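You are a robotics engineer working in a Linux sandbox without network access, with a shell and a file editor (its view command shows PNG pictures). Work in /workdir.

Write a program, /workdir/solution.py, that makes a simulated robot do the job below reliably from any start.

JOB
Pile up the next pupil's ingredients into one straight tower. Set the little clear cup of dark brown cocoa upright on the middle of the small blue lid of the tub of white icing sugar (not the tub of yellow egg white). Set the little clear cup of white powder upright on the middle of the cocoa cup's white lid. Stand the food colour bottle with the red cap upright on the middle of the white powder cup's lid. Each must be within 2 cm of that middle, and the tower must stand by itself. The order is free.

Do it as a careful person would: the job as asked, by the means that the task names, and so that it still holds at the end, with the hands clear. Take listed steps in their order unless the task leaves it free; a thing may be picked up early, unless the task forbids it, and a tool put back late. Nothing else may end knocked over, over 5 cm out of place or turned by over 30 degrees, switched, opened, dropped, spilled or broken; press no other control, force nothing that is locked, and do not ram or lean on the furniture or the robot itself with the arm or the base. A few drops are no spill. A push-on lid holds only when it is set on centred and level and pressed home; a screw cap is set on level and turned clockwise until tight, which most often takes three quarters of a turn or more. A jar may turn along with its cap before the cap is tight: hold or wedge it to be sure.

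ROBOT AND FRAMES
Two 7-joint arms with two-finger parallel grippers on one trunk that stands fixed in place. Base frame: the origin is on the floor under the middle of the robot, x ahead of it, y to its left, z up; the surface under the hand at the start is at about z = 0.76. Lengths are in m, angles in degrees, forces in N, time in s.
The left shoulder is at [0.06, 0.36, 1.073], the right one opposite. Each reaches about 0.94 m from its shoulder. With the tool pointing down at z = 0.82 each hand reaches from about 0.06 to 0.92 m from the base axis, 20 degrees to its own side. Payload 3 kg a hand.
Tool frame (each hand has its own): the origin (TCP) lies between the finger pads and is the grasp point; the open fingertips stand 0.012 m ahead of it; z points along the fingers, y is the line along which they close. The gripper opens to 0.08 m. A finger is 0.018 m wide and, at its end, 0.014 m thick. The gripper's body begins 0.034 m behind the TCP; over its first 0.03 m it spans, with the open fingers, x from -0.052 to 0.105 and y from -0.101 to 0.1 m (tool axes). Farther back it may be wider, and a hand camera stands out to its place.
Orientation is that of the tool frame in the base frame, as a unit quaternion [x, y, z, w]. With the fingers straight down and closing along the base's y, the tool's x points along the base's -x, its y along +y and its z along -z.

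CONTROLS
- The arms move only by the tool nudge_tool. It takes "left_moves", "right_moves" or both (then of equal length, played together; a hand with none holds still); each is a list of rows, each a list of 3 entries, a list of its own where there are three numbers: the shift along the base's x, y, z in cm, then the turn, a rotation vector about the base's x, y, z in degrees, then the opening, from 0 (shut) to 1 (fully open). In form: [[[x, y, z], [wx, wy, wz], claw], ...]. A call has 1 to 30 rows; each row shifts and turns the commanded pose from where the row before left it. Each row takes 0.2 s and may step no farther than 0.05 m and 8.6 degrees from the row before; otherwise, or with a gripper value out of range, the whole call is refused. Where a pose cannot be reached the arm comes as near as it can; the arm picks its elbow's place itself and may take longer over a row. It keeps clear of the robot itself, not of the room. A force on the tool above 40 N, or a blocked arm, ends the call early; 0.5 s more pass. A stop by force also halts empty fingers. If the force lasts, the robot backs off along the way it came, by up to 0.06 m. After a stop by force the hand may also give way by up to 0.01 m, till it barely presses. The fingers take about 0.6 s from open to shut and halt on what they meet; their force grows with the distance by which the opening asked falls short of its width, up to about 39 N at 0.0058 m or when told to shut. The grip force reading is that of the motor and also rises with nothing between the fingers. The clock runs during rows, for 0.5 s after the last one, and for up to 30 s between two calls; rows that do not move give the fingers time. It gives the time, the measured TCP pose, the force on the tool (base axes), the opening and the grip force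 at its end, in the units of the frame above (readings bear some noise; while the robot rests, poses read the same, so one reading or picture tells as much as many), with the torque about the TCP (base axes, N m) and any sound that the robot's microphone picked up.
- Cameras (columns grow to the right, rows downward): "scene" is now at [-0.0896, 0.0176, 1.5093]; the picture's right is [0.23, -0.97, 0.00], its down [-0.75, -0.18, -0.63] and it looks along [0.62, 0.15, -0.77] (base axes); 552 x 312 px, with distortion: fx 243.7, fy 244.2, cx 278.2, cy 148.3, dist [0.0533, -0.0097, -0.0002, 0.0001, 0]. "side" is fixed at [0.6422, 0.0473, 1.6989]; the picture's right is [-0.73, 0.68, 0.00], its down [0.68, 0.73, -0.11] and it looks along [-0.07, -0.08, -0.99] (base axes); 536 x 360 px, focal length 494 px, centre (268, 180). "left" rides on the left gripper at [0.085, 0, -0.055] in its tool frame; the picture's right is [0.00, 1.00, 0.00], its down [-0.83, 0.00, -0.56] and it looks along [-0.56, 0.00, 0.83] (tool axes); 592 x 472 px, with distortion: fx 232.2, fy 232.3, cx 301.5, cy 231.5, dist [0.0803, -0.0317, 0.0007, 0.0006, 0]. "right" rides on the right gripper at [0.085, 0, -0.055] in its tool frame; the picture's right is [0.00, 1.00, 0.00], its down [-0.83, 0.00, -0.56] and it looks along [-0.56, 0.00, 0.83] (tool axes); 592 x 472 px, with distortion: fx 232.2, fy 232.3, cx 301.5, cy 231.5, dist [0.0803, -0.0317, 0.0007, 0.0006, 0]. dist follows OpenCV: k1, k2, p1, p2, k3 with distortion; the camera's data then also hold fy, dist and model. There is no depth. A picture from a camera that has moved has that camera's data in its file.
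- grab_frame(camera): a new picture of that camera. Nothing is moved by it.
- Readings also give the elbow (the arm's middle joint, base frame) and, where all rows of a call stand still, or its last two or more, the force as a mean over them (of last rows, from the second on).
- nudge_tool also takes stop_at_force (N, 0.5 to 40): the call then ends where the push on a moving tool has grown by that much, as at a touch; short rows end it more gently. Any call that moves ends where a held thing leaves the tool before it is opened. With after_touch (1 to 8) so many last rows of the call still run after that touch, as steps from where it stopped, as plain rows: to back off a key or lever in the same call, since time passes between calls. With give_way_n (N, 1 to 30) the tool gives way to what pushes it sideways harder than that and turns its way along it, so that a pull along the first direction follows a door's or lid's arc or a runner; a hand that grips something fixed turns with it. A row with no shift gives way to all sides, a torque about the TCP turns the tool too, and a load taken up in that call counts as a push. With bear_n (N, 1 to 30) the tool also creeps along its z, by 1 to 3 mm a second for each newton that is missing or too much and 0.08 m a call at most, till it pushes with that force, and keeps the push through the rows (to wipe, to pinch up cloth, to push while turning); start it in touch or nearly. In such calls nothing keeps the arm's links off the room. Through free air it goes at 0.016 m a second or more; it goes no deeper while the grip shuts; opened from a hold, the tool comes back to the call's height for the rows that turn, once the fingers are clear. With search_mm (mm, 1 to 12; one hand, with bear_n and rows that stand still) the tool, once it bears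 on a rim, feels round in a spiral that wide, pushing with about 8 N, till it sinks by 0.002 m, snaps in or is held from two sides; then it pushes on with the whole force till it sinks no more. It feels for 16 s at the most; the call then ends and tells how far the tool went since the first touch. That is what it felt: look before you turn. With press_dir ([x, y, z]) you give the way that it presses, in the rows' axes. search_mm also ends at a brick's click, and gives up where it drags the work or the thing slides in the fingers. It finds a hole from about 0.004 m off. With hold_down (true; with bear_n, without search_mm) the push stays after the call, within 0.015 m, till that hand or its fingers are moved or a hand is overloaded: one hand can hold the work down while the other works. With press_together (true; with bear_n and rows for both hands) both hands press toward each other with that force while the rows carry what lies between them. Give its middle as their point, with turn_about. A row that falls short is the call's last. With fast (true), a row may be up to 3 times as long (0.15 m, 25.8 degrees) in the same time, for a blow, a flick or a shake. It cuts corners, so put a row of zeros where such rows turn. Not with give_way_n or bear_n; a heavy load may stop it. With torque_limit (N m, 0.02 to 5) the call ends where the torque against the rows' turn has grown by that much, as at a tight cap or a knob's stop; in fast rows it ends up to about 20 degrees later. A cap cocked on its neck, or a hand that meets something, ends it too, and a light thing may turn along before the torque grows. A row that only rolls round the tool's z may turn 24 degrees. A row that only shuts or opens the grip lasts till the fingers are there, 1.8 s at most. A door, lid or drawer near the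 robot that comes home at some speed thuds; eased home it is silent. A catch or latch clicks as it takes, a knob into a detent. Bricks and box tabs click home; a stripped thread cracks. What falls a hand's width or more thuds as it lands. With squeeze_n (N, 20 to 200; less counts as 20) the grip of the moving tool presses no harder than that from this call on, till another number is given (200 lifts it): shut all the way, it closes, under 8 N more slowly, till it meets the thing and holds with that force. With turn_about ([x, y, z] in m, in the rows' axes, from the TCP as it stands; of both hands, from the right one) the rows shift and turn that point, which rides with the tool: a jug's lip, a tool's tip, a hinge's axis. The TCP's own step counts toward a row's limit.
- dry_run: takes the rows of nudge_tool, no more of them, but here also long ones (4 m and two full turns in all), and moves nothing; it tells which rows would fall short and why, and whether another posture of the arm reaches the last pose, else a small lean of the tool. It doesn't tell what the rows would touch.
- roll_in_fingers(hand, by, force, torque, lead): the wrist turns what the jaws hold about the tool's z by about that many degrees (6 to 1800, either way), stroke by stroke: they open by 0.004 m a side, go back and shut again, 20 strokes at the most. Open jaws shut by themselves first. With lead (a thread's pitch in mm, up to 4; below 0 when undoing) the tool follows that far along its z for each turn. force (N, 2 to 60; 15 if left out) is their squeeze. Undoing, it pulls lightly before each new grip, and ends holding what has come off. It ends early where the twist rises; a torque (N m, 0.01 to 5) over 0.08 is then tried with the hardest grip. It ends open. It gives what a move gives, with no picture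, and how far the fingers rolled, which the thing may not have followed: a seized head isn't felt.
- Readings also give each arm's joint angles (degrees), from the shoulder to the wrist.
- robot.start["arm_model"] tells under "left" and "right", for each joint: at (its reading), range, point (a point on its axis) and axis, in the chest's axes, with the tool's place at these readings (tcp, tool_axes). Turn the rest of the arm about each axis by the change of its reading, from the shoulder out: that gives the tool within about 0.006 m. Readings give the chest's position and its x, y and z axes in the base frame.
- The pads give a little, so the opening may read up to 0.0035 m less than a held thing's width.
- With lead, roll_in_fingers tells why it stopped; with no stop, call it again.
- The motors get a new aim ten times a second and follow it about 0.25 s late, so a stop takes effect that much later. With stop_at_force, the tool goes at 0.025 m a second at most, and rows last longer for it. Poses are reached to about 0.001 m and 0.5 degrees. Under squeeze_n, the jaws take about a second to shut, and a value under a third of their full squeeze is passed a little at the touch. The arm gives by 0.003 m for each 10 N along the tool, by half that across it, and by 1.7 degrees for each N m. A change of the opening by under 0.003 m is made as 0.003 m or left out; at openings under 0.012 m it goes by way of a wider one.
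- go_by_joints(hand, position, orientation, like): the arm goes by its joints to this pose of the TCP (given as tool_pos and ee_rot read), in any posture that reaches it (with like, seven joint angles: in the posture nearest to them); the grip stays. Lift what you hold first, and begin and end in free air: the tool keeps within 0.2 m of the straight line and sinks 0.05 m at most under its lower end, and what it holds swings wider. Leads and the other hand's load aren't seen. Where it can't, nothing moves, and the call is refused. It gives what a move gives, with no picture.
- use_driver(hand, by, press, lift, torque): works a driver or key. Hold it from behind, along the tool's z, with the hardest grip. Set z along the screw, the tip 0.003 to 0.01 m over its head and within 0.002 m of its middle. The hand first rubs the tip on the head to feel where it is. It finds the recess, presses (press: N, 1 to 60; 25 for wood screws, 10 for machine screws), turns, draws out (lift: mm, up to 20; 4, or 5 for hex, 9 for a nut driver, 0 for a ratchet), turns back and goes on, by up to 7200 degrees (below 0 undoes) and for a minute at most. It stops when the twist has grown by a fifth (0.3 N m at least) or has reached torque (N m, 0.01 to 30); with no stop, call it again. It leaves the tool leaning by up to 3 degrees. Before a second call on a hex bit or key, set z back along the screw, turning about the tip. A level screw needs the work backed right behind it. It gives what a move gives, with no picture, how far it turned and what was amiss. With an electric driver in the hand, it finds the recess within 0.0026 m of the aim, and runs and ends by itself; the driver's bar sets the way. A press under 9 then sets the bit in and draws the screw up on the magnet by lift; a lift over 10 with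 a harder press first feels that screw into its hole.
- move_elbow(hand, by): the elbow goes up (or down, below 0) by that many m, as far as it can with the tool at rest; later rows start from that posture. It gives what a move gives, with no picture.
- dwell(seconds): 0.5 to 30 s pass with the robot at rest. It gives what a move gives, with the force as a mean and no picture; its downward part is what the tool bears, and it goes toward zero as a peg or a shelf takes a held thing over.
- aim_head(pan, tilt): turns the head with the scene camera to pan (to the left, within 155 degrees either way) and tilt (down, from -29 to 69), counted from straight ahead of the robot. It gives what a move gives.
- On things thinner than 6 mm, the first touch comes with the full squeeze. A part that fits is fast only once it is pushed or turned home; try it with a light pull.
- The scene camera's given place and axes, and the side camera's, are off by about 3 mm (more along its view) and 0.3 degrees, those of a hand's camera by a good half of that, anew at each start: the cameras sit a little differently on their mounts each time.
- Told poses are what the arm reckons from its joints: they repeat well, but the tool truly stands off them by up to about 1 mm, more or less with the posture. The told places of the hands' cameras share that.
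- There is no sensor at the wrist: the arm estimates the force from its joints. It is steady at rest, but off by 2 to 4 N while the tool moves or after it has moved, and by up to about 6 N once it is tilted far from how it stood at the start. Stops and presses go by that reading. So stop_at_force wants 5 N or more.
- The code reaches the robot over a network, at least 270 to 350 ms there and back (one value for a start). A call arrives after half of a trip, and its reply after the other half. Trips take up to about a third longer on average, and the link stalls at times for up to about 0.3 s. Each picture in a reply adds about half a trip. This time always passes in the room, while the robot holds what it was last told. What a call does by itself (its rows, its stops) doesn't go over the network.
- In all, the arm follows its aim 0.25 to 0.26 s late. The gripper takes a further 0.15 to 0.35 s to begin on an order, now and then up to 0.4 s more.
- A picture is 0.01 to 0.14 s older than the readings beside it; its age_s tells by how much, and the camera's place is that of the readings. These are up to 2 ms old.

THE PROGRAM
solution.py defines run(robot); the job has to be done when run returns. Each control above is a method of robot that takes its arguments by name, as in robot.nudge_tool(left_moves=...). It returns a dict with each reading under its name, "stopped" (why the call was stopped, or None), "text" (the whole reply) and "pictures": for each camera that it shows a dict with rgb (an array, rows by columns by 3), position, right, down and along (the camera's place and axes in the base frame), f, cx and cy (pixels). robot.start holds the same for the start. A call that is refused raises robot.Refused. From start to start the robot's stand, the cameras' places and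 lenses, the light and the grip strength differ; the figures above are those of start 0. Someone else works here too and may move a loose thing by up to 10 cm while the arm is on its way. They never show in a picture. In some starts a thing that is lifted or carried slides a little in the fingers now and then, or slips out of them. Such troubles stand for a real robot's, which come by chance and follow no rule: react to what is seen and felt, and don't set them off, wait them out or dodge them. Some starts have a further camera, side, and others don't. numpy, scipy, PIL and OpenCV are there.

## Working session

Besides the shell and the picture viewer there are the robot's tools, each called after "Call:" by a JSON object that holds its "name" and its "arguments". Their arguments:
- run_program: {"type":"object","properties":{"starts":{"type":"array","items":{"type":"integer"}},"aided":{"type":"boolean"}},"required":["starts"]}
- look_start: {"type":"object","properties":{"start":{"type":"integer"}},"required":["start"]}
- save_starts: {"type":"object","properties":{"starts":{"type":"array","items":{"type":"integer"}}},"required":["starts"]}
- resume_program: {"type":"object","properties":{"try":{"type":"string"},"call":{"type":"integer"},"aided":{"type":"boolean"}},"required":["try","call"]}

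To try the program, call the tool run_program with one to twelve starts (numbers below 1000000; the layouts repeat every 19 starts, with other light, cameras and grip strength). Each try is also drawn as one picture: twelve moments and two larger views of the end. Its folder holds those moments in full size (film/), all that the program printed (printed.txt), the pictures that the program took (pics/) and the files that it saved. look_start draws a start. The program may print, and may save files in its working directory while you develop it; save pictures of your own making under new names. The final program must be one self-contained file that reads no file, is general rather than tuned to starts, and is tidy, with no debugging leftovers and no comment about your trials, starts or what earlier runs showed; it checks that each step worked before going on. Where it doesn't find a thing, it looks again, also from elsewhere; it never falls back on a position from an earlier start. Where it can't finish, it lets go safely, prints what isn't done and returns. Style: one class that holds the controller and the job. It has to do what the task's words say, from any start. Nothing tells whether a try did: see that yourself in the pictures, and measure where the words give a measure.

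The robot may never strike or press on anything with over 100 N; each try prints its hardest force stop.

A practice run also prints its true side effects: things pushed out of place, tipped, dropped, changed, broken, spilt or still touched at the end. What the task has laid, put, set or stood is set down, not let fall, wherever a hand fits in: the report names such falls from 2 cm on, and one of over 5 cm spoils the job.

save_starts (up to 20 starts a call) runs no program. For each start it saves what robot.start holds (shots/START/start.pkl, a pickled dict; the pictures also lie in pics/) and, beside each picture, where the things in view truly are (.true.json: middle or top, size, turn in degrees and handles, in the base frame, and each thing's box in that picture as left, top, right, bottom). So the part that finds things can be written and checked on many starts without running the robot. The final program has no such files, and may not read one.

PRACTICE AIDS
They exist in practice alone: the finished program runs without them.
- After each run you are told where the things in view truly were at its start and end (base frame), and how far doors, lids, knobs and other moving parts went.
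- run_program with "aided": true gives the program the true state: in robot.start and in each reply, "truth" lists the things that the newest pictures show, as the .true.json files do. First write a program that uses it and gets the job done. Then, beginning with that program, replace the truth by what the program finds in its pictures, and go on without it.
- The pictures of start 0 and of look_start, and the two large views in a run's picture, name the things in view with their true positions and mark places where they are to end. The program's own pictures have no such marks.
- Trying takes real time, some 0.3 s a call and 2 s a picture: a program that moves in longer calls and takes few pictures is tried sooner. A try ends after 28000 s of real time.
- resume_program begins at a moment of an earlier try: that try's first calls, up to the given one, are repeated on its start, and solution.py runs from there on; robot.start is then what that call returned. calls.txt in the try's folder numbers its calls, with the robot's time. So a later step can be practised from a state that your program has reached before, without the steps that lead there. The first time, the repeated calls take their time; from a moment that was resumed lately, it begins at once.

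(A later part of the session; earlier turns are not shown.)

```bash
cd /workdir; cat > summ.py <<'E'
import pickle,json,glob,sys
import numpy as np
for i in map(int,sys.argv[1:]):
    s=pickle.load(open(f'shots/{i}/start.pkl','rb'))
    th={}
    for f in glob.glob(f'shots/{i}/pics/*.true.json'):
        for t in json.load(open(f))['things']:
            th[(t['name'],tuple(t['centre']))]=t
    print('==',i,list(s['pictures']),s['left_tool_pos'],s['right_tool_pos'],s['head pan, tilt'],s['left_ee_rot'],s['chest position'])
    for (n,c),t in sorted(th.items()):
        print('   ',n,c,t.get('size'),t.get('foot_top_z',t.get('top_z')),t.get('tilt',''))
E
python3 summ.py $(seq 0 19)
```

```text
== 0 ['scene', 'right', 'left', 'side'] [0.6376, 0.2237, 1.068] [0.5933, -0.3474, 1.0655] [13.3, 50.7] [0.0, 1.0, 0.0, 0.0] [-0.0001, 0.0, 1.0728]
    clamshell lid (0.684, 0.375, 1.026) None None 
    cocoa portion cup (0.75, 0.05, 0.774) [0.052, 0.05, 0.028] [0.76, 0.788] 0
    cream of tartar portion cup (0.77, -0.1, 0.774) [0.052, 0.05, 0.028] [0.76, 0.788] 0
    dial (0.67, -0.32, 0.808) None None 
    green food colour bottle (0.79, -0.355, 0.801) [0.032, 0.032, 0.083] [0.76, 0.843] 0
    kitchen timer (0.67, -0.32, 0.777) [0.062, 0.062, 0.034] [0.76, 0.794] 0
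    lid (0.6, -0.17, 0.838) [0.02, 0.02, 0.016] [0.83, 0.846] 0
    lid (0.79, -0.355, 0.838) [0.02, 0.02, 0.016] [0.83, 0.846] 0
    lid (0.85, -0.355, 0.838) [0.02, 0.02, 0.016] [0.83, 0.846] 0
    paper gift bag (0.69, 0.381, 0.894) None 1.081 
    paper gift bag (0.901, 0.341, 0.937) None 1.128 
    piping template sheet (0.707, 0.384, 0.897) None 1.036 
    red food colour bottle (0.6, -0.17, 0.801) [0.032, 0.032, 0.083] [0.76, 0.843] 0
    small blue lid (0.57, 0.0, 0.818) [0.109, 0.109, 0.008] [0.814, 0.821] 0
    white lid (0.75, 0.05, 0.789) [0.06, 0.06, 0.005] [0.786, 0.791] 0
    white lid (0.77, -0.1, 0.789) [0.06, 0.06, 0.005] [0.786, 0.791] 0
== 1 ['scene', 'right', 'left', 'side'] [0.5438, 0.214, 1.0799] [0.5561, -0.2296, 1.0653] [-4.5, 41.0] [0.0, 1.0, 0.0, 0.002] [-0.0, 0.0, 1.073]
    clamshell lid (0.634, 0.425, 1.026) None None 
    clear clamshell box (0.636, 0.426, 0.846) [0.186, 0.171, 0.024] [0.76, 0.931] 90
    cocoa portion cup (0.7, 0.1, 0.774) [0.052, 0.05, 0.028] [0.76, 0.788] 0
    cream of tartar portion cup (0.72, -0.05, 0.774) [0.052, 0.05, 0.028] [0.76, 0.788] 0
    dial (0.62, -0.27, 0.808) None None 
    icing sugar tub (0.52, 0.05, 0.788) [0.097, 0.095, 0.057] [0.76, 0.817] 0
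    kitchen timer (0.62, -0.27, 0.777) [0.062, 0.062, 0.034] [0.76, 0.794] 0
    lid (0.55, -0.12, 0.838) [0.02, 0.02, 0.016] [0.83, 0.846] 0
    lid (0.74, -0.305, 0.838) [0.02, 0.02, 0.016] [0.83, 0.846] 0
    lid (0.8, -0.25, 0.838) [0.02, 0.02, 0.016] [0.83, 0.846] 0
    paper gift bag (0.64, 0.431, 0.894) None 1.081 
    piping template sheet (0.657, 0.434, 0.897) None 1.036 
    red food colour bottle (0.55, -0.12, 0.801) [0.032, 0.032, 0.083] [0.76, 0.843] 0
    small blue lid (0.52, 0.05, 0.818) [0.109, 0.109, 0.008] [0.814, 0.821] 0
    white lid (0.7, 0.1, 0.789) [0.06, 0.06, 0.005] [0.786, 0.791] 0
    white lid (0.72, -0.05, 0.789) [0.06, 0.06, 0.005] [0.786, 0.791] 0
== 2 ['scene', 'right', 'left', 'side'] [0.5679, 0.2615, 0.9905] [0.4699, -0.2318, 0.9956] [9.2, 36.2] [0.0, 1.0, 0.001, 0.0] [0.0001, -0.0004, 1.073]
    clamshell lid (0.733, 0.425, 1.026) None None 
    clamshell lid (0.944, 0.387, 1.063) None None 
    clear clamshell box (0.736, 0.426, 0.846) [0.186, 0.171, 0.024] [0.76, 0.931] 90
    cocoa portion cup (0.8, 0.1, 0.774) [0.052, 0.05, 0.028] [0.76, 0.788] 0
    cream of tartar portion cup (0.82, -0.05, 0.774) [0.052, 0.05, 0.028] [0.76, 0.788] 0
    dial (0.72, -0.27, 0.808) None None 
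    icing sugar tub (0.62, 0.05, 0.788) [0.097, 0.095, 0.057] [0.76, 0.817] 0
    kitchen timer (0.72, -0.27, 0.777) [0.062, 0.062, 0.034] [0.76, 0.794] 0
    lid (0.65, -0.12, 0.838) [0.02, 0.02, 0.016] [0.83, 0.846] 0
    paper gift bag (0.74, 0.431, 0.894) None 1.081 
    piping template sheet (0.757, 0.434, 0.897) None 1.036 
    red food colour bottle (0.65, -0.12, 0.801) [0.032, 0.032, 0.083] [0.76, 0.843] 0
    small blue lid (0.62, 0.05, 0.818) [0.109, 0.109, 0.008] [0.814, 0.821] 0
    sponge (0.67, -0.49, 0.776) None 0.792 
    white lid (0.8, 0.1, 0.789) [0.06, 0.06, 0.005] [0.786, 0.791] 0
    white lid (0.82, -0.05, 0.789) [0.06, 0.06, 0.005] [0.786, 0.791] 0
== 3 ['scene', 'right', 'left', 'side'] [0.5275, 0.1813, 1.0451] [0.6225, -0.1993, 1.0797] [0.7, 45.6] [0.0, 1.0, 0.0, 0.001] [-0.0001, -0.0, 1.0729]
    clamshell lid (0.684, 0.425, 1.026) None None 
    cocoa portion cup (0.75, 0.1, 0.774) [0.052, 0.05, 0.028] [0.76, 0.788] 0
    cream of tartar portion cup (0.77, -0.05, 0.774) [0.052, 0.05, 0.028] [0.76, 0.788] 0
    dial (0.67, -0.27, 0.808) None None 
    icing sugar tub (0.57, 0.05, 0.788) [0.097, 0.095, 0.057] [0.76, 0.817] 0
    kitchen timer (0.67, -0.27, 0.777) [0.062, 0.062, 0.034] [0.76, 0.794] 0
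    lid (0.6, -0.12, 0.838) [0.02, 0.02, 0.016] [0.83, 0.846] 0
    lid (0.79, -0.305, 0.838) [0.02, 0.02, 0.016] [0.83, 0.846] 0
    lid (0.85, -0.305, 0.838) [0.02, 0.02, 0.016] [0.83, 0.846] 0
    lid (0.85, -0.25, 0.838) [0.02, 0.02, 0.016] [0.83, 0.846] 0
    paper gift bag (0.69, 0.431, 0.894) None 1.081 
    piping template sheet (0.707, 0.434, 0.897) None 1.036 
    red food colour bottle (0.6, -0.12, 0.801) [0.032, 0.032, 0.083] [0.76, 0.843] 0
    small blue lid (0.57, 0.05, 0.818) [0.109, 0.109, 0.008] [0.814, 0.821] 0
    white lid (0.75, 0.1, 0.789) [0.06, 0.06, 0.005] [0.786, 0.791] 0
    white lid (0.77, -0.05, 0.789) [0.06, 0.06, 0.005] [0.786, 0.791] 0
== 4 ['scene', 'right', 'left', 'side'] [0.5908, 0.158, 1.0208] [0.5698, -0.2476, 1.0725] [-8.6, 54.8] [-0.002, 1.0, -0.002, 0.0] [-0.0, -0.0, 1.073]
    clamshell lid (0.684, 0.375, 1.026) None None 
    cocoa portion cup (0.75, 0.05, 0.774) [0.052, 0.05, 0.028] [0.76, 0.788] 0
    cream of tartar portion cup (0.77, -0.1, 0.774) [0.052, 0.05, 0.028] [0.76, 0.788] 0
    dial (0.67, -0.32, 0.808) None None 
    icing sugar tub (0.57, 0.0, 0.788) [0.097, 0.095, 0.057] [0.76, 0.817] 0
    kitchen timer (0.67, -0.32, 0.777) [0.062, 0.062, 0.034] [0.76, 0.794] 0
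    lid (0.6, -0.17, 0.838) [0.02, 0.02, 0.016] [0.83, 0.846] 0
    lid (0.79, -0.355, 0.838) [0.02, 0.02, 0.016] [0.83, 0.846] 0
    lid (0.85, -0.3, 0.838) [0.02, 0.02, 0.016] [0.83, 0.846] 0
    paper gift bag (0.69, 0.381, 0.894) None 1.081 
    paper gift bag (0.901, 0.341, 0.937) None 1.128 
    piping template sheet (0.707, 0.384, 0.897) None 1.036 
    red food colour bottle (0.6, -0.17, 0.801) [0.032, 0.032, 0.083] [0.76, 0.843] 0
    small blue lid (0.57, 0.0, 0.818) [0.109, 0.109, 0.008] [0.814, 0.821] 0
    white lid (0.75, 0.05, 0.789) [0.06, 0.06, 0.005] [0.786, 0.791] 0
    white lid (0.77, -0.1, 0.789) [0.06, 0.06, 0.005] [0.786, 0.791] 0
== 5 ['scene', 'right', 'left', 'side'] [0.5779, 0.3085, 1.0879] [0.5446, -0.1684, 1.0455] [11.7, 55.3] [0.0, 1.0, -0.001, 0.001] [0.0001, 0.0001, 1.0729]
    clamshell lid (0.634, 0.425, 1.026) None None 
    cocoa portion cup (0.7, 0.1, 0.774) [0.052, 0.05, 0.028] [0.76, 0.788] 0
    cream of tartar portion cup (0.72, -0.05, 0.774) [0.052, 0.05, 0.028] [0.76, 0.788] 0
    dial (0.62, -0.27, 0.808) None None 
    icing sugar tub (0.52, 0.05, 0.788) [0.097, 0.095, 0.057] [0.76, 0.817] 0
    kitchen timer (0.62, -0.27, 0.777) [0.062, 0.062, 0.034] [0.76, 0.794] 0
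    lid (0.55, -0.12, 0.838) [0.02, 0.02, 0.016] [0.83, 0.846] 0
    lid (0.74, -0.305, 0.838) [0.02, 0.02, 0.016] [0.83, 0.846] 0
    lid (0.8, -0.25, 0.838) [0.02, 0.02, 0.016] [0.83, 0.846] 0
    paper gift bag (0.64, 0.431, 0.894) None 1.081 
    paper gift bag (0.851, 0.391, 0.937) None 1.128 
    piping template sheet (0.657, 0.434, 0.897) None 1.036 
    red food colour bottle (0.55, -0.12, 0.801) [0.032, 0.032, 0.083] [0.76, 0.843] 0
    small blue lid (0.52, 0.05, 0.818) [0.109, 0.109, 0.008] [0.814, 0.821] 0
    white lid (0.7, 0.1, 0.789) [0.06, 0.06, 0.005] [0.786, 0.791] 0
    white lid (0.72, -0.05, 0.789) [0.06, 0.06, 0.005] [0.786, 0.791] 0
== 6 ['scene', 'right', 'left', 'side'] [0.6319, 0.2928, 1.0777] [0.487, -0.1888, 1.0338] [15.5, 42.0] [0.0, 1.0, 0.0, 0.0] [-0.0001, 0.0001, 1.073]
    clamshell lid (0.734, 0.425, 1.026) None None 
    cocoa portion cup (0.8, 0.1, 0.774) [0.052, 0.05, 0.028] [0.76, 0.788] 0
    cream of tartar portion cup (0.82, -0.05, 0.774) [0.052, 0.05, 0.028] [0.76, 0.788] 0
    dial (0.72, -0.27, 0.808) None None 
    icing sugar tub (0.62, 0.05, 0.788) [0.097, 0.095, 0.057] [0.76, 0.817] 0
    kitchen timer (0.72, -0.27, 0.777) [0.062, 0.062, 0.034] [0.76, 0.794] 0
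    lid (0.65, -0.12, 0.838) [0.02, 0.02, 0.016] [0.83, 0.846] 0
    lid (0.84, -0.305, 0.838) [0.02, 0.02, 0.016] [0.83, 0.846] 0
    paper gift bag (0.74, 0.431, 0.894) None 1.081 
    paper gift bag (0.951, 0.391, 0.937) None 1.128 
    piping template sheet (0.757, 0.434, 0.897) None 1.036 
    red food colour bottle (0.65, -0.12, 0.801) [0.032, 0.032, 0.083] [0.76, 0.843] 0
    small blue lid (0.62, 0.05, 0.818) [0.109, 0.109, 0.008] [0.814, 0.821] 0
    sponge (0.67, -0.49, 0.776) None 0.792 
    white lid (0.8, 0.1, 0.789) [0.06, 0.06, 0.005] [0.786, 0.791] 0
    white lid (0.82, -0.05, 0.789) [0.06, 0.06, 0.005] [0.786, 0.791] 0
== 7 ['scene', 'right', 'left', 'side'] [0.6044, 0.2317, 1.0428] [0.5998, -0.1827, 1.0604] [8.4, 38.8] [0.0, 1.0, 0.0, 0.0] [0.0, -0.0001, 1.0729]
    clamshell lid (0.684, 0.425, 1.026) None None 
    cocoa portion cup (0.75, 0.1, 0.774) [0.052, 0.05, 0.028] [0.76, 0.788] 0
    cream of tartar portion cup (0.77, -0.05, 0.774) [0.052, 0.05, 0.028] [0.76, 0.788] 0
    dial (0.67, -0.27, 0.808) None None 
    green food colour bottle (0.79, -0.305, 0.801) [0.032, 0.032, 0.083] [0.76, 0.843] 0
    icing sugar tub (0.57, 0.05, 0.788) [0.097, 0.095, 0.057] [0.76, 0.817] 0
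    kitchen timer (0.67, -0.27, 0.777) [0.062, 0.062, 0.034] [0.76, 0.794] 0
    lid (0.6, -0.12, 0.838) [0.02, 0.02, 0.016] [0.83, 0.846] 0
    lid (0.79, -0.305, 0.838) [0.02, 0.02, 0.016] [0.83, 0.846] 0
    lid (0.85, -0.25, 0.838) [0.02, 0.02, 0.016] [0.83, 0.846] 0
    paper gift bag (0.69, 0.431, 0.894) None 1.081 
    piping template sheet (0.707, 0.434, 0.897) None 1.036 
    red food colour bottle (0.6, -0.12, 0.801) [0.032, 0.032, 0.083] [0.76, 0.843] 0
    small blue lid (0.57, 0.05, 0.818) [0.109, 0.109, 0.008] [0.814, 0.821] 0
    white lid (0.75, 0.1, 0.789) [0.06, 0.06, 0.005] [0.786, 0.791] 0
    white lid (0.77, -0.05, 0.789) [0.06, 0.06, 0.005] [0.786, 0.791] 0
== 8 ['scene', 'right', 'left', 'side'] [0.5918, 0.144, 1.0583] [0.6477, -0.2502, 1.0067] [7.0, 42.3] [0.0, 1.0, 0.0, -0.001] [0.0, -0.0, 1.0731]
    blue food colour bottle (0.85, -0.3, 0.801) [0.032, 0.032, 0.083] [0.76, 0.843] 0
    clamshell lid (0.684, 0.375, 1.026) None None 
    cocoa portion cup (0.75, 0.05, 0.774) [0.052, 0.05, 0.028] [0.76, 0.788] 0
    cream of tartar portion cup (0.77, -0.1, 0.774) [0.052, 0.05, 0.028] [0.76, 0.788] 0
    dial (0.67, -0.32, 0.808) None None 
    green food colour bottle (0.79, -0.355, 0.801) [0.032, 0.032, 0.083] [0.76, 0.843] 0
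    kitchen timer (0.67, -0.32, 0.777) [0.062, 0.062, 0.034] [0.76, 0.794] 0
    lid (0.6, -0.17, 0.838) [0.02, 0.02, 0.016] [0.83, 0.846] 0
    lid (0.79, -0.355, 0.838) [0.02, 0.02, 0.016] [0.83, 0.846] 0
    lid (0.85, -0.355, 0.838) [0.02, 0.02, 0.016] [0.83, 0.846] 0
    lid (0.85, -0.3, 0.838) [0.02, 0.02, 0.016] [0.83, 0.846] 0
    paper gift bag (0.69, 0.381, 0.894) None 1.081 
    red food colour bottle (0.6, -0.17, 0.801) [0.032, 0.032, 0.083] [0.76, 0.843] 0
    small blue lid (0.57, 0.0, 0.818) [0.109, 0.109, 0.008] [0.814, 0.821] 0
    white lid (0.75, 0.05, 0.789) [0.06, 0.06, 0.005] [0.786, 0.791] 0
    white lid (0.77, -0.1, 0.789) [0.06, 0.06, 0.005] [0.786, 0.791] 0
== 9 ['scene', 'right', 'left', 'side'] [0.4973, 0.2168, 1.0726] [0.4911, -0.1805, 0.9965] [-18.6, 39.6] [-0.001, 1.0, 0.0, 0.0] [0.0001, 0.0001, 1.0729]
    clamshell lid (0.634, 0.425, 1.026) None None 
    clear clamshell box (0.636, 0.426, 0.846) [0.186, 0.171, 0.024] [0.76, 0.931] 90
    cocoa portion cup (0.7, 0.1, 0.774) [0.052, 0.05, 0.028] [0.76, 0.788] 0
    cream of tartar portion cup (0.72, -0.05, 0.774) [0.052, 0.05, 0.028] [0.76, 0.788] 0
    dial (0.62, -0.27, 0.808) None None 
    green food colour bottle (0.74, -0.305, 0.801) [0.032, 0.032, 0.083] [0.76, 0.843] 0
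    icing sugar tub (0.52, 0.05, 0.788) [0.097, 0.095, 0.057] [0.76, 0.817] 0
    kitchen timer (0.62, -0.27, 0.777) [0.062, 0.062, 0.034] [0.76, 0.794] 0
    lid (0.55, -0.12, 0.838) [0.02, 0.02, 0.016] [0.83, 0.846] 0
    lid (0.74, -0.305, 0.838) [0.02, 0.02, 0.016] [0.83, 0.846] 0
    paper gift bag (0.64, 0.431, 0.894) None 1.081 
    piping template sheet (0.657, 0.434, 0.897) None 1.036 
    red food colour bottle (0.55, -0.12, 0.801) [0.032, 0.032, 0.083] [0.76, 0.843] 0
    small blue lid (0.52, 0.05, 0.818) [0.109, 0.109, 0.008] [0.814, 0.821] 0
    white lid (0.7, 0.1, 0.789) [0.06, 0.06, 0.005] [0.786, 0.791] 0
    white lid (0.72, -0.05, 0.789) [0.06, 0.06, 0.005] [0.786, 0.791] 0
== 10 ['scene', 'right', 'left', 'side'] [0.594, 0.3244, 1.0706] [0.5231, -0.2163, 0.9926] [-4.4, 51.3] [0.0, 1.0, 0.0, 0.0] [-0.0001, -0.0001, 1.0731]
    clamshell lid (0.734, 0.425, 1.026) None None 
    clamshell lid (0.944, 0.387, 1.063) None None 
    cocoa portion cup (0.8, 0.1, 0.774) [0.052, 0.05, 0.028] [0.76, 0.788] 0
    cream of tartar portion cup (0.82, -0.05, 0.774) [0.052, 0.05, 0.028] [0.76, 0.788] 0
    dial (0.72, -0.27, 0.808) None None 
    icing sugar tub (0.62, 0.05, 0.788) [0.097, 0.095, 0.057] [0.76, 0.817] 0
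    kitchen timer (0.72, -0.27, 0.777) [0.062, 0.062, 0.034] [0.76, 0.794] 0
    lid (0.65, -0.12, 0.838) [0.02, 0.02, 0.016] [0.83, 0.846] 0
    lid (0.84, -0.305, 0.838) [0.02, 0.02, 0.016] [0.83, 0.846] 0
    paper gift bag (0.74, 0.431, 0.894) None 1.081 
    piping template sheet (0.757, 0.434, 0.897) None 1.036 
    red food colour bottle (0.65, -0.12, 0.801) [0.032, 0.032, 0.083] [0.76, 0.843] 0
    small blue lid (0.62, 0.05, 0.818) [0.109, 0.109, 0.008] [0.814, 0.821] 0
    sponge (0.67, -0.49, 0.776) None 0.792 
    white lid (0.8, 0.1, 0.789) [0.06, 0.06, 0.005] [0.786, 0.791] 0
    white lid (0.82, -0.05, 0.789) [0.06, 0.06, 0.005] [0.786, 0.791] 0
== 11 ['scene', 'right', 'left', 'side'] [0.5619, 0.1907, 0.9806] [0.5693, -0.2933, 1.0472] [-16.0, 50.9] [0.002, 1.0, 0.0, -0.001] [0.0, -0.0, 1.0731]
    clamshell lid (0.684, 0.425, 1.026) None None 
    cocoa portion cup (0.75, 0.1, 0.774) [0.052, 0.05, 0.028] [0.76, 0.788] 0
    cream of tartar portion cup (0.77, -0.05, 0.774) [0.052, 0.05, 0.028] [0.76, 0.788] 0
    dial (0.67, -0.27, 0.808) None None 
    green food colour bottle (0.79, -0.305, 0.801) [0.032, 0.032, 0.083] [0.76, 0.843] 0
    icing sugar tub (0.57, 0.05, 0.788) [0.097, 0.095, 0.057] [0.76, 0.817] 0
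    kitchen timer (0.67, -0.27, 0.777) [0.062, 0.062, 0.034] [0.76, 0.794] 0
    lid (0.6, -0.12, 0.838) [0.02, 0.02, 0.016] [0.83, 0.846] 0
    lid (0.79, -0.305, 0.838) [0.02, 0.02, 0.016] [0.83, 0.846] 0
    paper gift bag (0.69, 0.431, 0.894) None 1.081 
    piping template sheet (0.707, 0.434, 0.897) None 1.036 
    red food colour bottle (0.6, -0.12, 0.801) [0.032, 0.032, 0.083] [0.76, 0.843] 0
    small blue lid (0.57, 0.05, 0.818) [0.109, 0.109, 0.008] [0.814, 0.821] 0
    sponge (0.62, -0.49, 0.776) None 0.792 
    white lid (0.75, 0.1, 0.789) [0.06, 0.06, 0.005] [0.786, 0.791] 0
    white lid (0.77, -0.05, 0.789) [0.06, 0.06, 0.005] [0.786, 0.791] 0
== 12 ['scene', 'right', 'left', 'side'] [0.4989, 0.1416, 1.0677] [0.5917, -0.3456, 1.0512] [-2.6, 36.0] [0.0, 1.0, 0.0, 0.0] [0.0, 0.0002, 1.0731]
    clamshell lid (0.684, 0.375, 1.026) None None 
    cocoa portion cup (0.75, 0.05, 0.774) [0.052, 0.05, 0.028] [0.76, 0.788] 0
    cream of tartar portion cup (0.77, -0.1, 0.774) [0.052, 0.05, 0.028] [0.76, 0.788] 0
    dial (0.67, -0.32, 0.808) None None 
    green food colour bottle (0.79, -0.355, 0.801) [0.032, 0.032, 0.083] [0.76, 0.843] 0
    icing sugar tub (0.57, 0.0, 0.788) [0.097, 0.095, 0.057] [0.76, 0.817] 0
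    kitchen timer (0.67, -0.32, 0.777) [0.062, 0.062, 0.034] [0.76, 0.794] 0
    lid (0.6, -0.17, 0.838) [0.02, 0.02, 0.016] [0.83, 0.846] 0
    lid (0.79, -0.355, 0.838) [0.02, 0.02, 0.016] [0.83, 0.846] 0
    lid (0.85, -0.355, 0.838) [0.02, 0.02, 0.016] [0.83, 0.846] 0
    lid (0.85, -0.3, 0.838) [0.02, 0.02, 0.016] [0.83, 0.846] 0
    red food colour bottle (0.6, -0.17, 0.801) [0.032, 0.032, 0.083] [0.76, 0.843] 0
    small blue lid (0.57, 0.0, 0.818) [0.109, 0.109, 0.008] [0.814, 0.821] 0
    sponge (0.62, -0.54, 0.776) None 0.792 
    white lid (0.75, 0.05, 0.789) [0.06, 0.06, 0.005] [0.786, 0.791] 0
    white lid (0.77, -0.1, 0.789) [0.06, 0.06, 0.005] [0.786, 0.791] 0
== 13 ['scene', 'right', 'left', 'side'] [0.5966, 0.3111, 1.0325] [0.6067, -0.3241, 1.0729] [-17.8, 53.6] [0.0, 1.0, 0.0, 0.0] [-0.0001, -0.0002, 1.0731]
    clamshell lid (0.634, 0.425, 1.026) None None 
    cocoa portion cup (0.7, 0.1, 0.774) [0.052, 0.05, 0.028] [0.76, 0.788] 0
    cream of tartar portion cup (0.72, -0.05, 0.774) [0.052, 0.05, 0.028] [0.76, 0.788] 0
    dial (0.62, -0.27, 0.808) None None 
    green food colour bottle (0.74, -0.305, 0.801) [0.032, 0.032, 0.083] [0.76, 0.843] 0
    kitchen timer (0.62, -0.27, 0.777) [0.062, 0.062, 0.034] [0.76, 0.794] 0
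    lid (0.74, -0.305, 0.838) [0.02, 0.02, 0.016] [0.83, 0.846] 0
    lid (0.8, -0.305, 0.838) [0.02, 0.02, 0.016] [0.83, 0.846] 0
    paper gift bag (0.64, 0.431, 0.894) None 1.081 
    paper gift bag (0.851, 0.391, 0.937) None 1.128 
    piping template sheet (0.657, 0.434, 0.897) None 1.036 
    piping template sheet (0.868, 0.393, 0.938) None 1.076 
    red food colour bottle (0.55, -0.12, 0.801) [0.032, 0.032, 0.083] [0.76, 0.843] 0
    small blue lid (0.52, 0.05, 0.818) [0.109, 0.109, 0.008] [0.814, 0.821] 0
    white lid (0.7, 0.1, 0.789) [0.06, 0.06, 0.005] [0.786, 0.791] 0
    white lid (0.72, -0.05, 0.789) [0.06, 0.06, 0.005] [0.786, 0.791] 0
== 14 ['scene', 'right', 'left', 'side'] [0.513, 0.1803, 1.0399] [0.6198, -0.1975, 1.0117] [22.1, 35.3] [0.0, 1.0, 0.0, 0.0] [0.0001, -0.0, 1.073]
    blue food colour bottle (0.9, -0.25, 0.801) [0.032, 0.032, 0.083] [0.76, 0.843] 0
    clamshell lid (0.733, 0.425, 1.026) None None 
    cocoa portion cup (0.8, 0.1, 0.774) [0.052, 0.05, 0.028] [0.76, 0.788] 0
    cream of tartar portion cup (0.82, -0.05, 0.774) [0.052, 0.05, 0.028] [0.76, 0.788] 0
    dial (0.72, -0.27, 0.808) None None 
    green food colour bottle (0.84, -0.305, 0.801) [0.032, 0.032, 0.083] [0.76, 0.843] 0
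    icing sugar tub (0.62, 0.05, 0.788) [0.097, 0.095, 0.057] [0.76, 0.817] 0
    kitchen timer (0.72, -0.27, 0.777) [0.062, 0.062, 0.034] [0.76, 0.794] 0
    lid (0.65, -0.12, 0.838) [0.02, 0.02, 0.016] [0.83, 0.846] 0
    lid (0.84, -0.305, 0.838) [0.02, 0.02, 0.016] [0.83, 0.846] 0
    lid (0.9, -0.305, 0.838) [0.02, 0.02, 0.016] [0.83, 0.846] 0
    lid (0.9, -0.25, 0.838) [0.02, 0.02, 0.016] [0.83, 0.846] 0
    red food colour bottle (0.65, -0.12, 0.801) [0.032, 0.032, 0.083] [0.76, 0.843] 0
    small blue lid (0.62, 0.05, 0.818) [0.109, 0.109, 0.008] [0.814, 0.821] 0
    white lid (0.8, 0.1, 0.789) [0.06, 0.06, 0.005] [0.786, 0.791] 0
    white lid (0.82, -0.05, 0.789) [0.06, 0.06, 0.005] [0.786, 0.791] 0
== 15 ['scene', 'right', 'left', 'side'] [0.6101, 0.2841, 1.0646] [0.4987, -0.2425, 1.0654] [-17.8, 56.3] [0.0, 1.0, 0.0, 0.0] [-0.0001, -0.0002, 1.0729]
    clamshell lid (0.684, 0.425, 1.026) None None 
    cocoa portion cup (0.75, 0.1, 0.774) [0.052, 0.05, 0.028] [0.76, 0.788] 0
    cream of tartar portion cup (0.77, -0.05, 0.774) [0.052, 0.05, 0.028] [0.76, 0.788] 0
    dial (0.67, -0.27, 0.808) None None 
    icing sugar tub (0.57, 0.05, 0.788) [0.097, 0.095, 0.057] [0.76, 0.817] 0
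    kitchen timer (0.67, -0.27, 0.777) [0.062, 0.062, 0.034] [0.76, 0.794] 0
    lid (0.6, -0.12, 0.838) [0.02, 0.02, 0.016] [0.83, 0.846] 0
    lid (0.79, -0.305, 0.838) [0.02, 0.02, 0.016] [0.83, 0.846] 0
    paper gift bag (0.69, 0.431, 0.894) None 1.081 
    paper gift bag (0.901, 0.391, 0.937) None 1.128 
    piping template sheet (0.707, 0.434, 0.897) None 1.036 
    red food colour bottle (0.6, -0.12, 0.801) [0.032, 0.032, 0.083] [0.76, 0.843] 0
    small blue lid (0.57, 0.05, 0.818) [0.109, 0.109, 0.008] [0.814, 0.821] 0
    sponge (0.62, -0.49, 0.776) None 0.792 
    white lid (0.75, 0.1, 0.789) [0.06, 0.06, 0.005] [0.786, 0.791] 0
    white lid (0.77, -0.05, 0.789) [0.06, 0.06, 0.005] [0.786, 0.791] 0
== 16 ['scene', 'right', 'left', 'side'] [0.4995, 0.1859, 1.0321] [0.5627, -0.2073, 1.0091] [-16.6, 52.9] [-0.003, 1.0, -0.001, -0.001] [-0.0, -0.0, 1.0729]
    clamshell lid (0.684, 0.425, 1.026) None None 
    cocoa portion cup (0.75, 0.1, 0.774) [0.052, 0.05, 0.028] [0.76, 0.788] 0
    cream of tartar portion cup (0.77, -0.05, 0.774) [0.052, 0.05, 0.028] [0.76, 0.788] 0
    dial (0.67, -0.27, 0.808) None None 
    green food colour bottle (0.79, -0.305, 0.801) [0.032, 0.032, 0.083] [0.76, 0.843] 0
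    icing sugar tub (0.57, 0.05, 0.788) [0.097, 0.095, 0.057] [0.76, 0.817] 0
    kitchen timer (0.67, -0.27, 0.777) [0.062, 0.062, 0.034] [0.76, 0.794] 0
    lid (0.6, -0.12, 0.838) [0.02, 0.02, 0.016] [0.83, 0.846] 0
    lid (0.79, -0.305, 0.838) [0.02, 0.02, 0.016] [0.83, 0.846] 0
    lid (0.85, -0.305, 0.838) [0.02, 0.02, 0.016] [0.83, 0.846] 0
    lid (0.85, -0.25, 0.838) [0.02, 0.02, 0.016] [0.83, 0.846] 0
    paper gift bag (0.69, 0.431, 0.894) None 1.081 
    red food colour bottle (0.6, -0.12, 0.801) [0.032, 0.032, 0.083] [0.76, 0.843] 0
    small blue lid (0.57, 0.05, 0.818) [0.109, 0.109, 0.008] [0.814, 0.821] 0
    white lid (0.75, 0.1, 0.789) [0.06, 0.06, 0.005] [0.786, 0.791] 0
    white lid (0.77, -0.05, 0.789) [0.06, 0.06, 0.005] [0.786, 0.791] 0
== 17 ['scene', 'right', 'left', 'side'] [0.5933, 0.198, 0.9904] [0.5165, -0.169, 1.0438] [7.0, 42.0] [0.001, 1.0, 0.0, 0.0] [0.0003, 0.0, 1.0731]
    clamshell lid (0.684, 0.425, 1.026) None None 
    cocoa portion cup (0.75, 0.1, 0.774) [0.052, 0.05, 0.028] [0.76, 0.788] 0
    cream of tartar portion cup (0.77, -0.05, 0.774) [0.052, 0.05, 0.028] [0.76, 0.788] 0
    dial (0.67, -0.27, 0.808) None None 
    icing sugar tub (0.57, 0.05, 0.788) [0.097, 0.095, 0.057] [0.76, 0.817] 0
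    kitchen timer (0.67, -0.27, 0.777) [0.062, 0.062, 0.034] [0.76, 0.794] 0
    lid (0.6, -0.12, 0.838) [0.02, 0.02, 0.016] [0.83, 0.846] 0
    lid (0.79, -0.305, 0.838) [0.02, 0.02, 0.016] [0.83, 0.846] 0
    paper gift bag (0.69, 0.431, 0.894) None 1.081 
    paper gift bag (0.901, 0.391, 0.937) None 1.128 
    piping template sheet (0.707, 0.434, 0.897) None 1.036 
    piping template sheet (0.918, 0.393, 0.938) None 1.076 
    red food colour bottle (0.6, -0.12, 0.801) [0.032, 0.032, 0.083] [0.76, 0.843] 0
    small blue lid (0.57, 0.05, 0.818) [0.109, 0.109, 0.008] [0.814, 0.821] 0
    white lid (0.75, 0.1, 0.789) [0.06, 0.06, 0.005] [0.786, 0.791] 0
    white lid (0.77, -0.05, 0.789) [0.06, 0.06, 0.005] [0.786, 0.791] 0
== 18 ['scene', 'right', 'left', 'side'] [0.6242, 0.3005, 1.0026] [0.5281, -0.2391, 1.0741] [19.8, 41.2] [0.0, 1.0, 0.0, 0.0] [0.0001, 0.0002, 1.0729]
    clamshell lid (0.684, 0.425, 1.026) None None 
    clamshell lid (0.894, 0.387, 1.063) None None 
    cocoa portion cup (0.75, 0.1, 0.774) [0.052, 0.05, 0.028] [0.76, 0.788] 0
    cream of tartar portion cup (0.77, -0.05, 0.774) [0.052, 0.05, 0.028] [0.76, 0.788] 0
    dial (0.67, -0.27, 0.808) None None 
    icing sugar tub (0.57, 0.05, 0.788) [0.097, 0.095, 0.057] [0.76, 0.817] 0
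    kitchen timer (0.67, -0.27, 0.777) [0.062, 0.062, 0.034] [0.76, 0.794] 0
    lid (0.6, -0.12, 0.838) [0.02, 0.02, 0.016] [0.83, 0.846] 0
    paper gift bag (0.69, 0.431, 0.894) None 1.081 
    paper gift bag (0.901, 0.391, 0.937) None 1.128 
    piping template sheet (0.707, 0.434, 0.897) None 1.036 
    piping template sheet (0.918, 0.393, 0.938) None 1.076 
    red food colour bottle (0.6, -0.12, 0.801) [0.032, 0.032, 0.083] [0.76, 0.843] 0
    small blue lid (0.57, 0.05, 0.818) [0.109, 0.109, 0.008] [0.814, 0.821] 0
    white lid (0.75, 0.1, 0.789) [0.06, 0.06, 0.005] [0.786, 0.791] 0
    white lid (0.77, -0.05, 0.789) [0.06, 0.06, 0.005] [0.786, 0.791] 0
== 19 ['scene', 'right', 'left', 'side'] [0.5355, 0.2433, 1.0008] [0.4833, -0.2439, 1.0649] [-25.2, 44.3] [0.0, 1.0, 0.0, 0.0] [0.0001, 0.0002, 1.0733]
    clamshell lid (0.894, 0.337, 1.063) None None 
    cocoa portion cup (0.75, 0.05, 0.774) [0.052, 0.05, 0.028] [0.76, 0.788] 0
    cream of tartar portion cup (0.77, -0.1, 0.774) [0.052, 0.05, 0.028] [0.76, 0.788] 0
    dial (0.67, -0.32, 0.808) None None 
    icing sugar tub (0.57, 0.0, 0.788) [0.097, 0.095, 0.057] [0.76, 0.817] 0
    kitchen timer (0.67, -0.32, 0.777) [0.062, 0.062, 0.034] [0.76, 0.794] 0
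    lid (0.6, -0.17, 0.838) [0.02, 0.02, 0.016] [0.83, 0.846] 0
    lid (0.79, -0.355, 0.838) [0.02, 0.02, 0.016] [0.83, 0.846] 0
    paper gift bag (0.69, 0.381, 0.894) None 1.081 
    paper gift bag (0.901, 0.341, 0.937) None 1.128 
    piping template sheet (0.707, 0.384, 0.897) None 1.036 
    piping template sheet (0.918, 0.343, 0.938) None 1.076 
    red food colour bottle (0.6, -0.17, 0.801) [0.032, 0.032, 0.083] [0.76, 0.843] 0
    small blue lid (0.57, 0.0, 0.818) [0.109, 0.109, 0.008] [0.814, 0.821] 0
    white lid (0.75, 0.05, 0.789) [0.06, 0.06, 0.005] [0.786, 0.791] 0
    white lid (0.77, -0.1, 0.789) [0.06, 0.06, 0.005] [0.786, 0.791] 0
```

```bash
cd /workdir; mkdir -p v; cat > mont.py <<'E'
import pickle,sys,numpy as np,cv2
def mont(ims,nc,out,labels=None):
    h=max(i.shape[0] for i in ims);w=max(i.shape[1] for i in ims)
    nr=(len(ims)+nc-1)//nc
    M=np.zeros((nr*h,nc*w,3),np.uint8)
    for k,im in enumerate(ims):
        im=im.copy()
        if labels: cv2.putText(im,str(labels[k]),(4,16),0,0.55,(255,255,0),2)
        M[k//nc*h:k//nc*h+im.shape[0],k%nc*w:k%nc*w+im.shape[1]]=im
    cv2.imwrite(out,M[...,::-1])
if __name__=='__main__':
    cam=sys.argv[1];ids=list(map(int,sys.argv[4:]))
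    ims=[];lb=[]
    for i in ids:
        s=pickle.load(open(f'shots/{i}/start.pkl','rb'))
        if cam in s['pictures']: ims.append(np.ascontiguousarray(s['pictures'][cam]['rgb']));lb.append(i)
    mont(ims,int(sys.argv[2]),sys.argv[3],lb)
E
python3 mont.py scene 3 v/scene_a.png $(seq 0 11); python3 mont.py scene 3 v/scene_b.png $(seq 12 19);  python3 mont.py right 3 v/right_a.png $(seq 0 8); python3 mont.py side 3 v/side_a.png $(seq 0 11)
```

```text
(no output)
```

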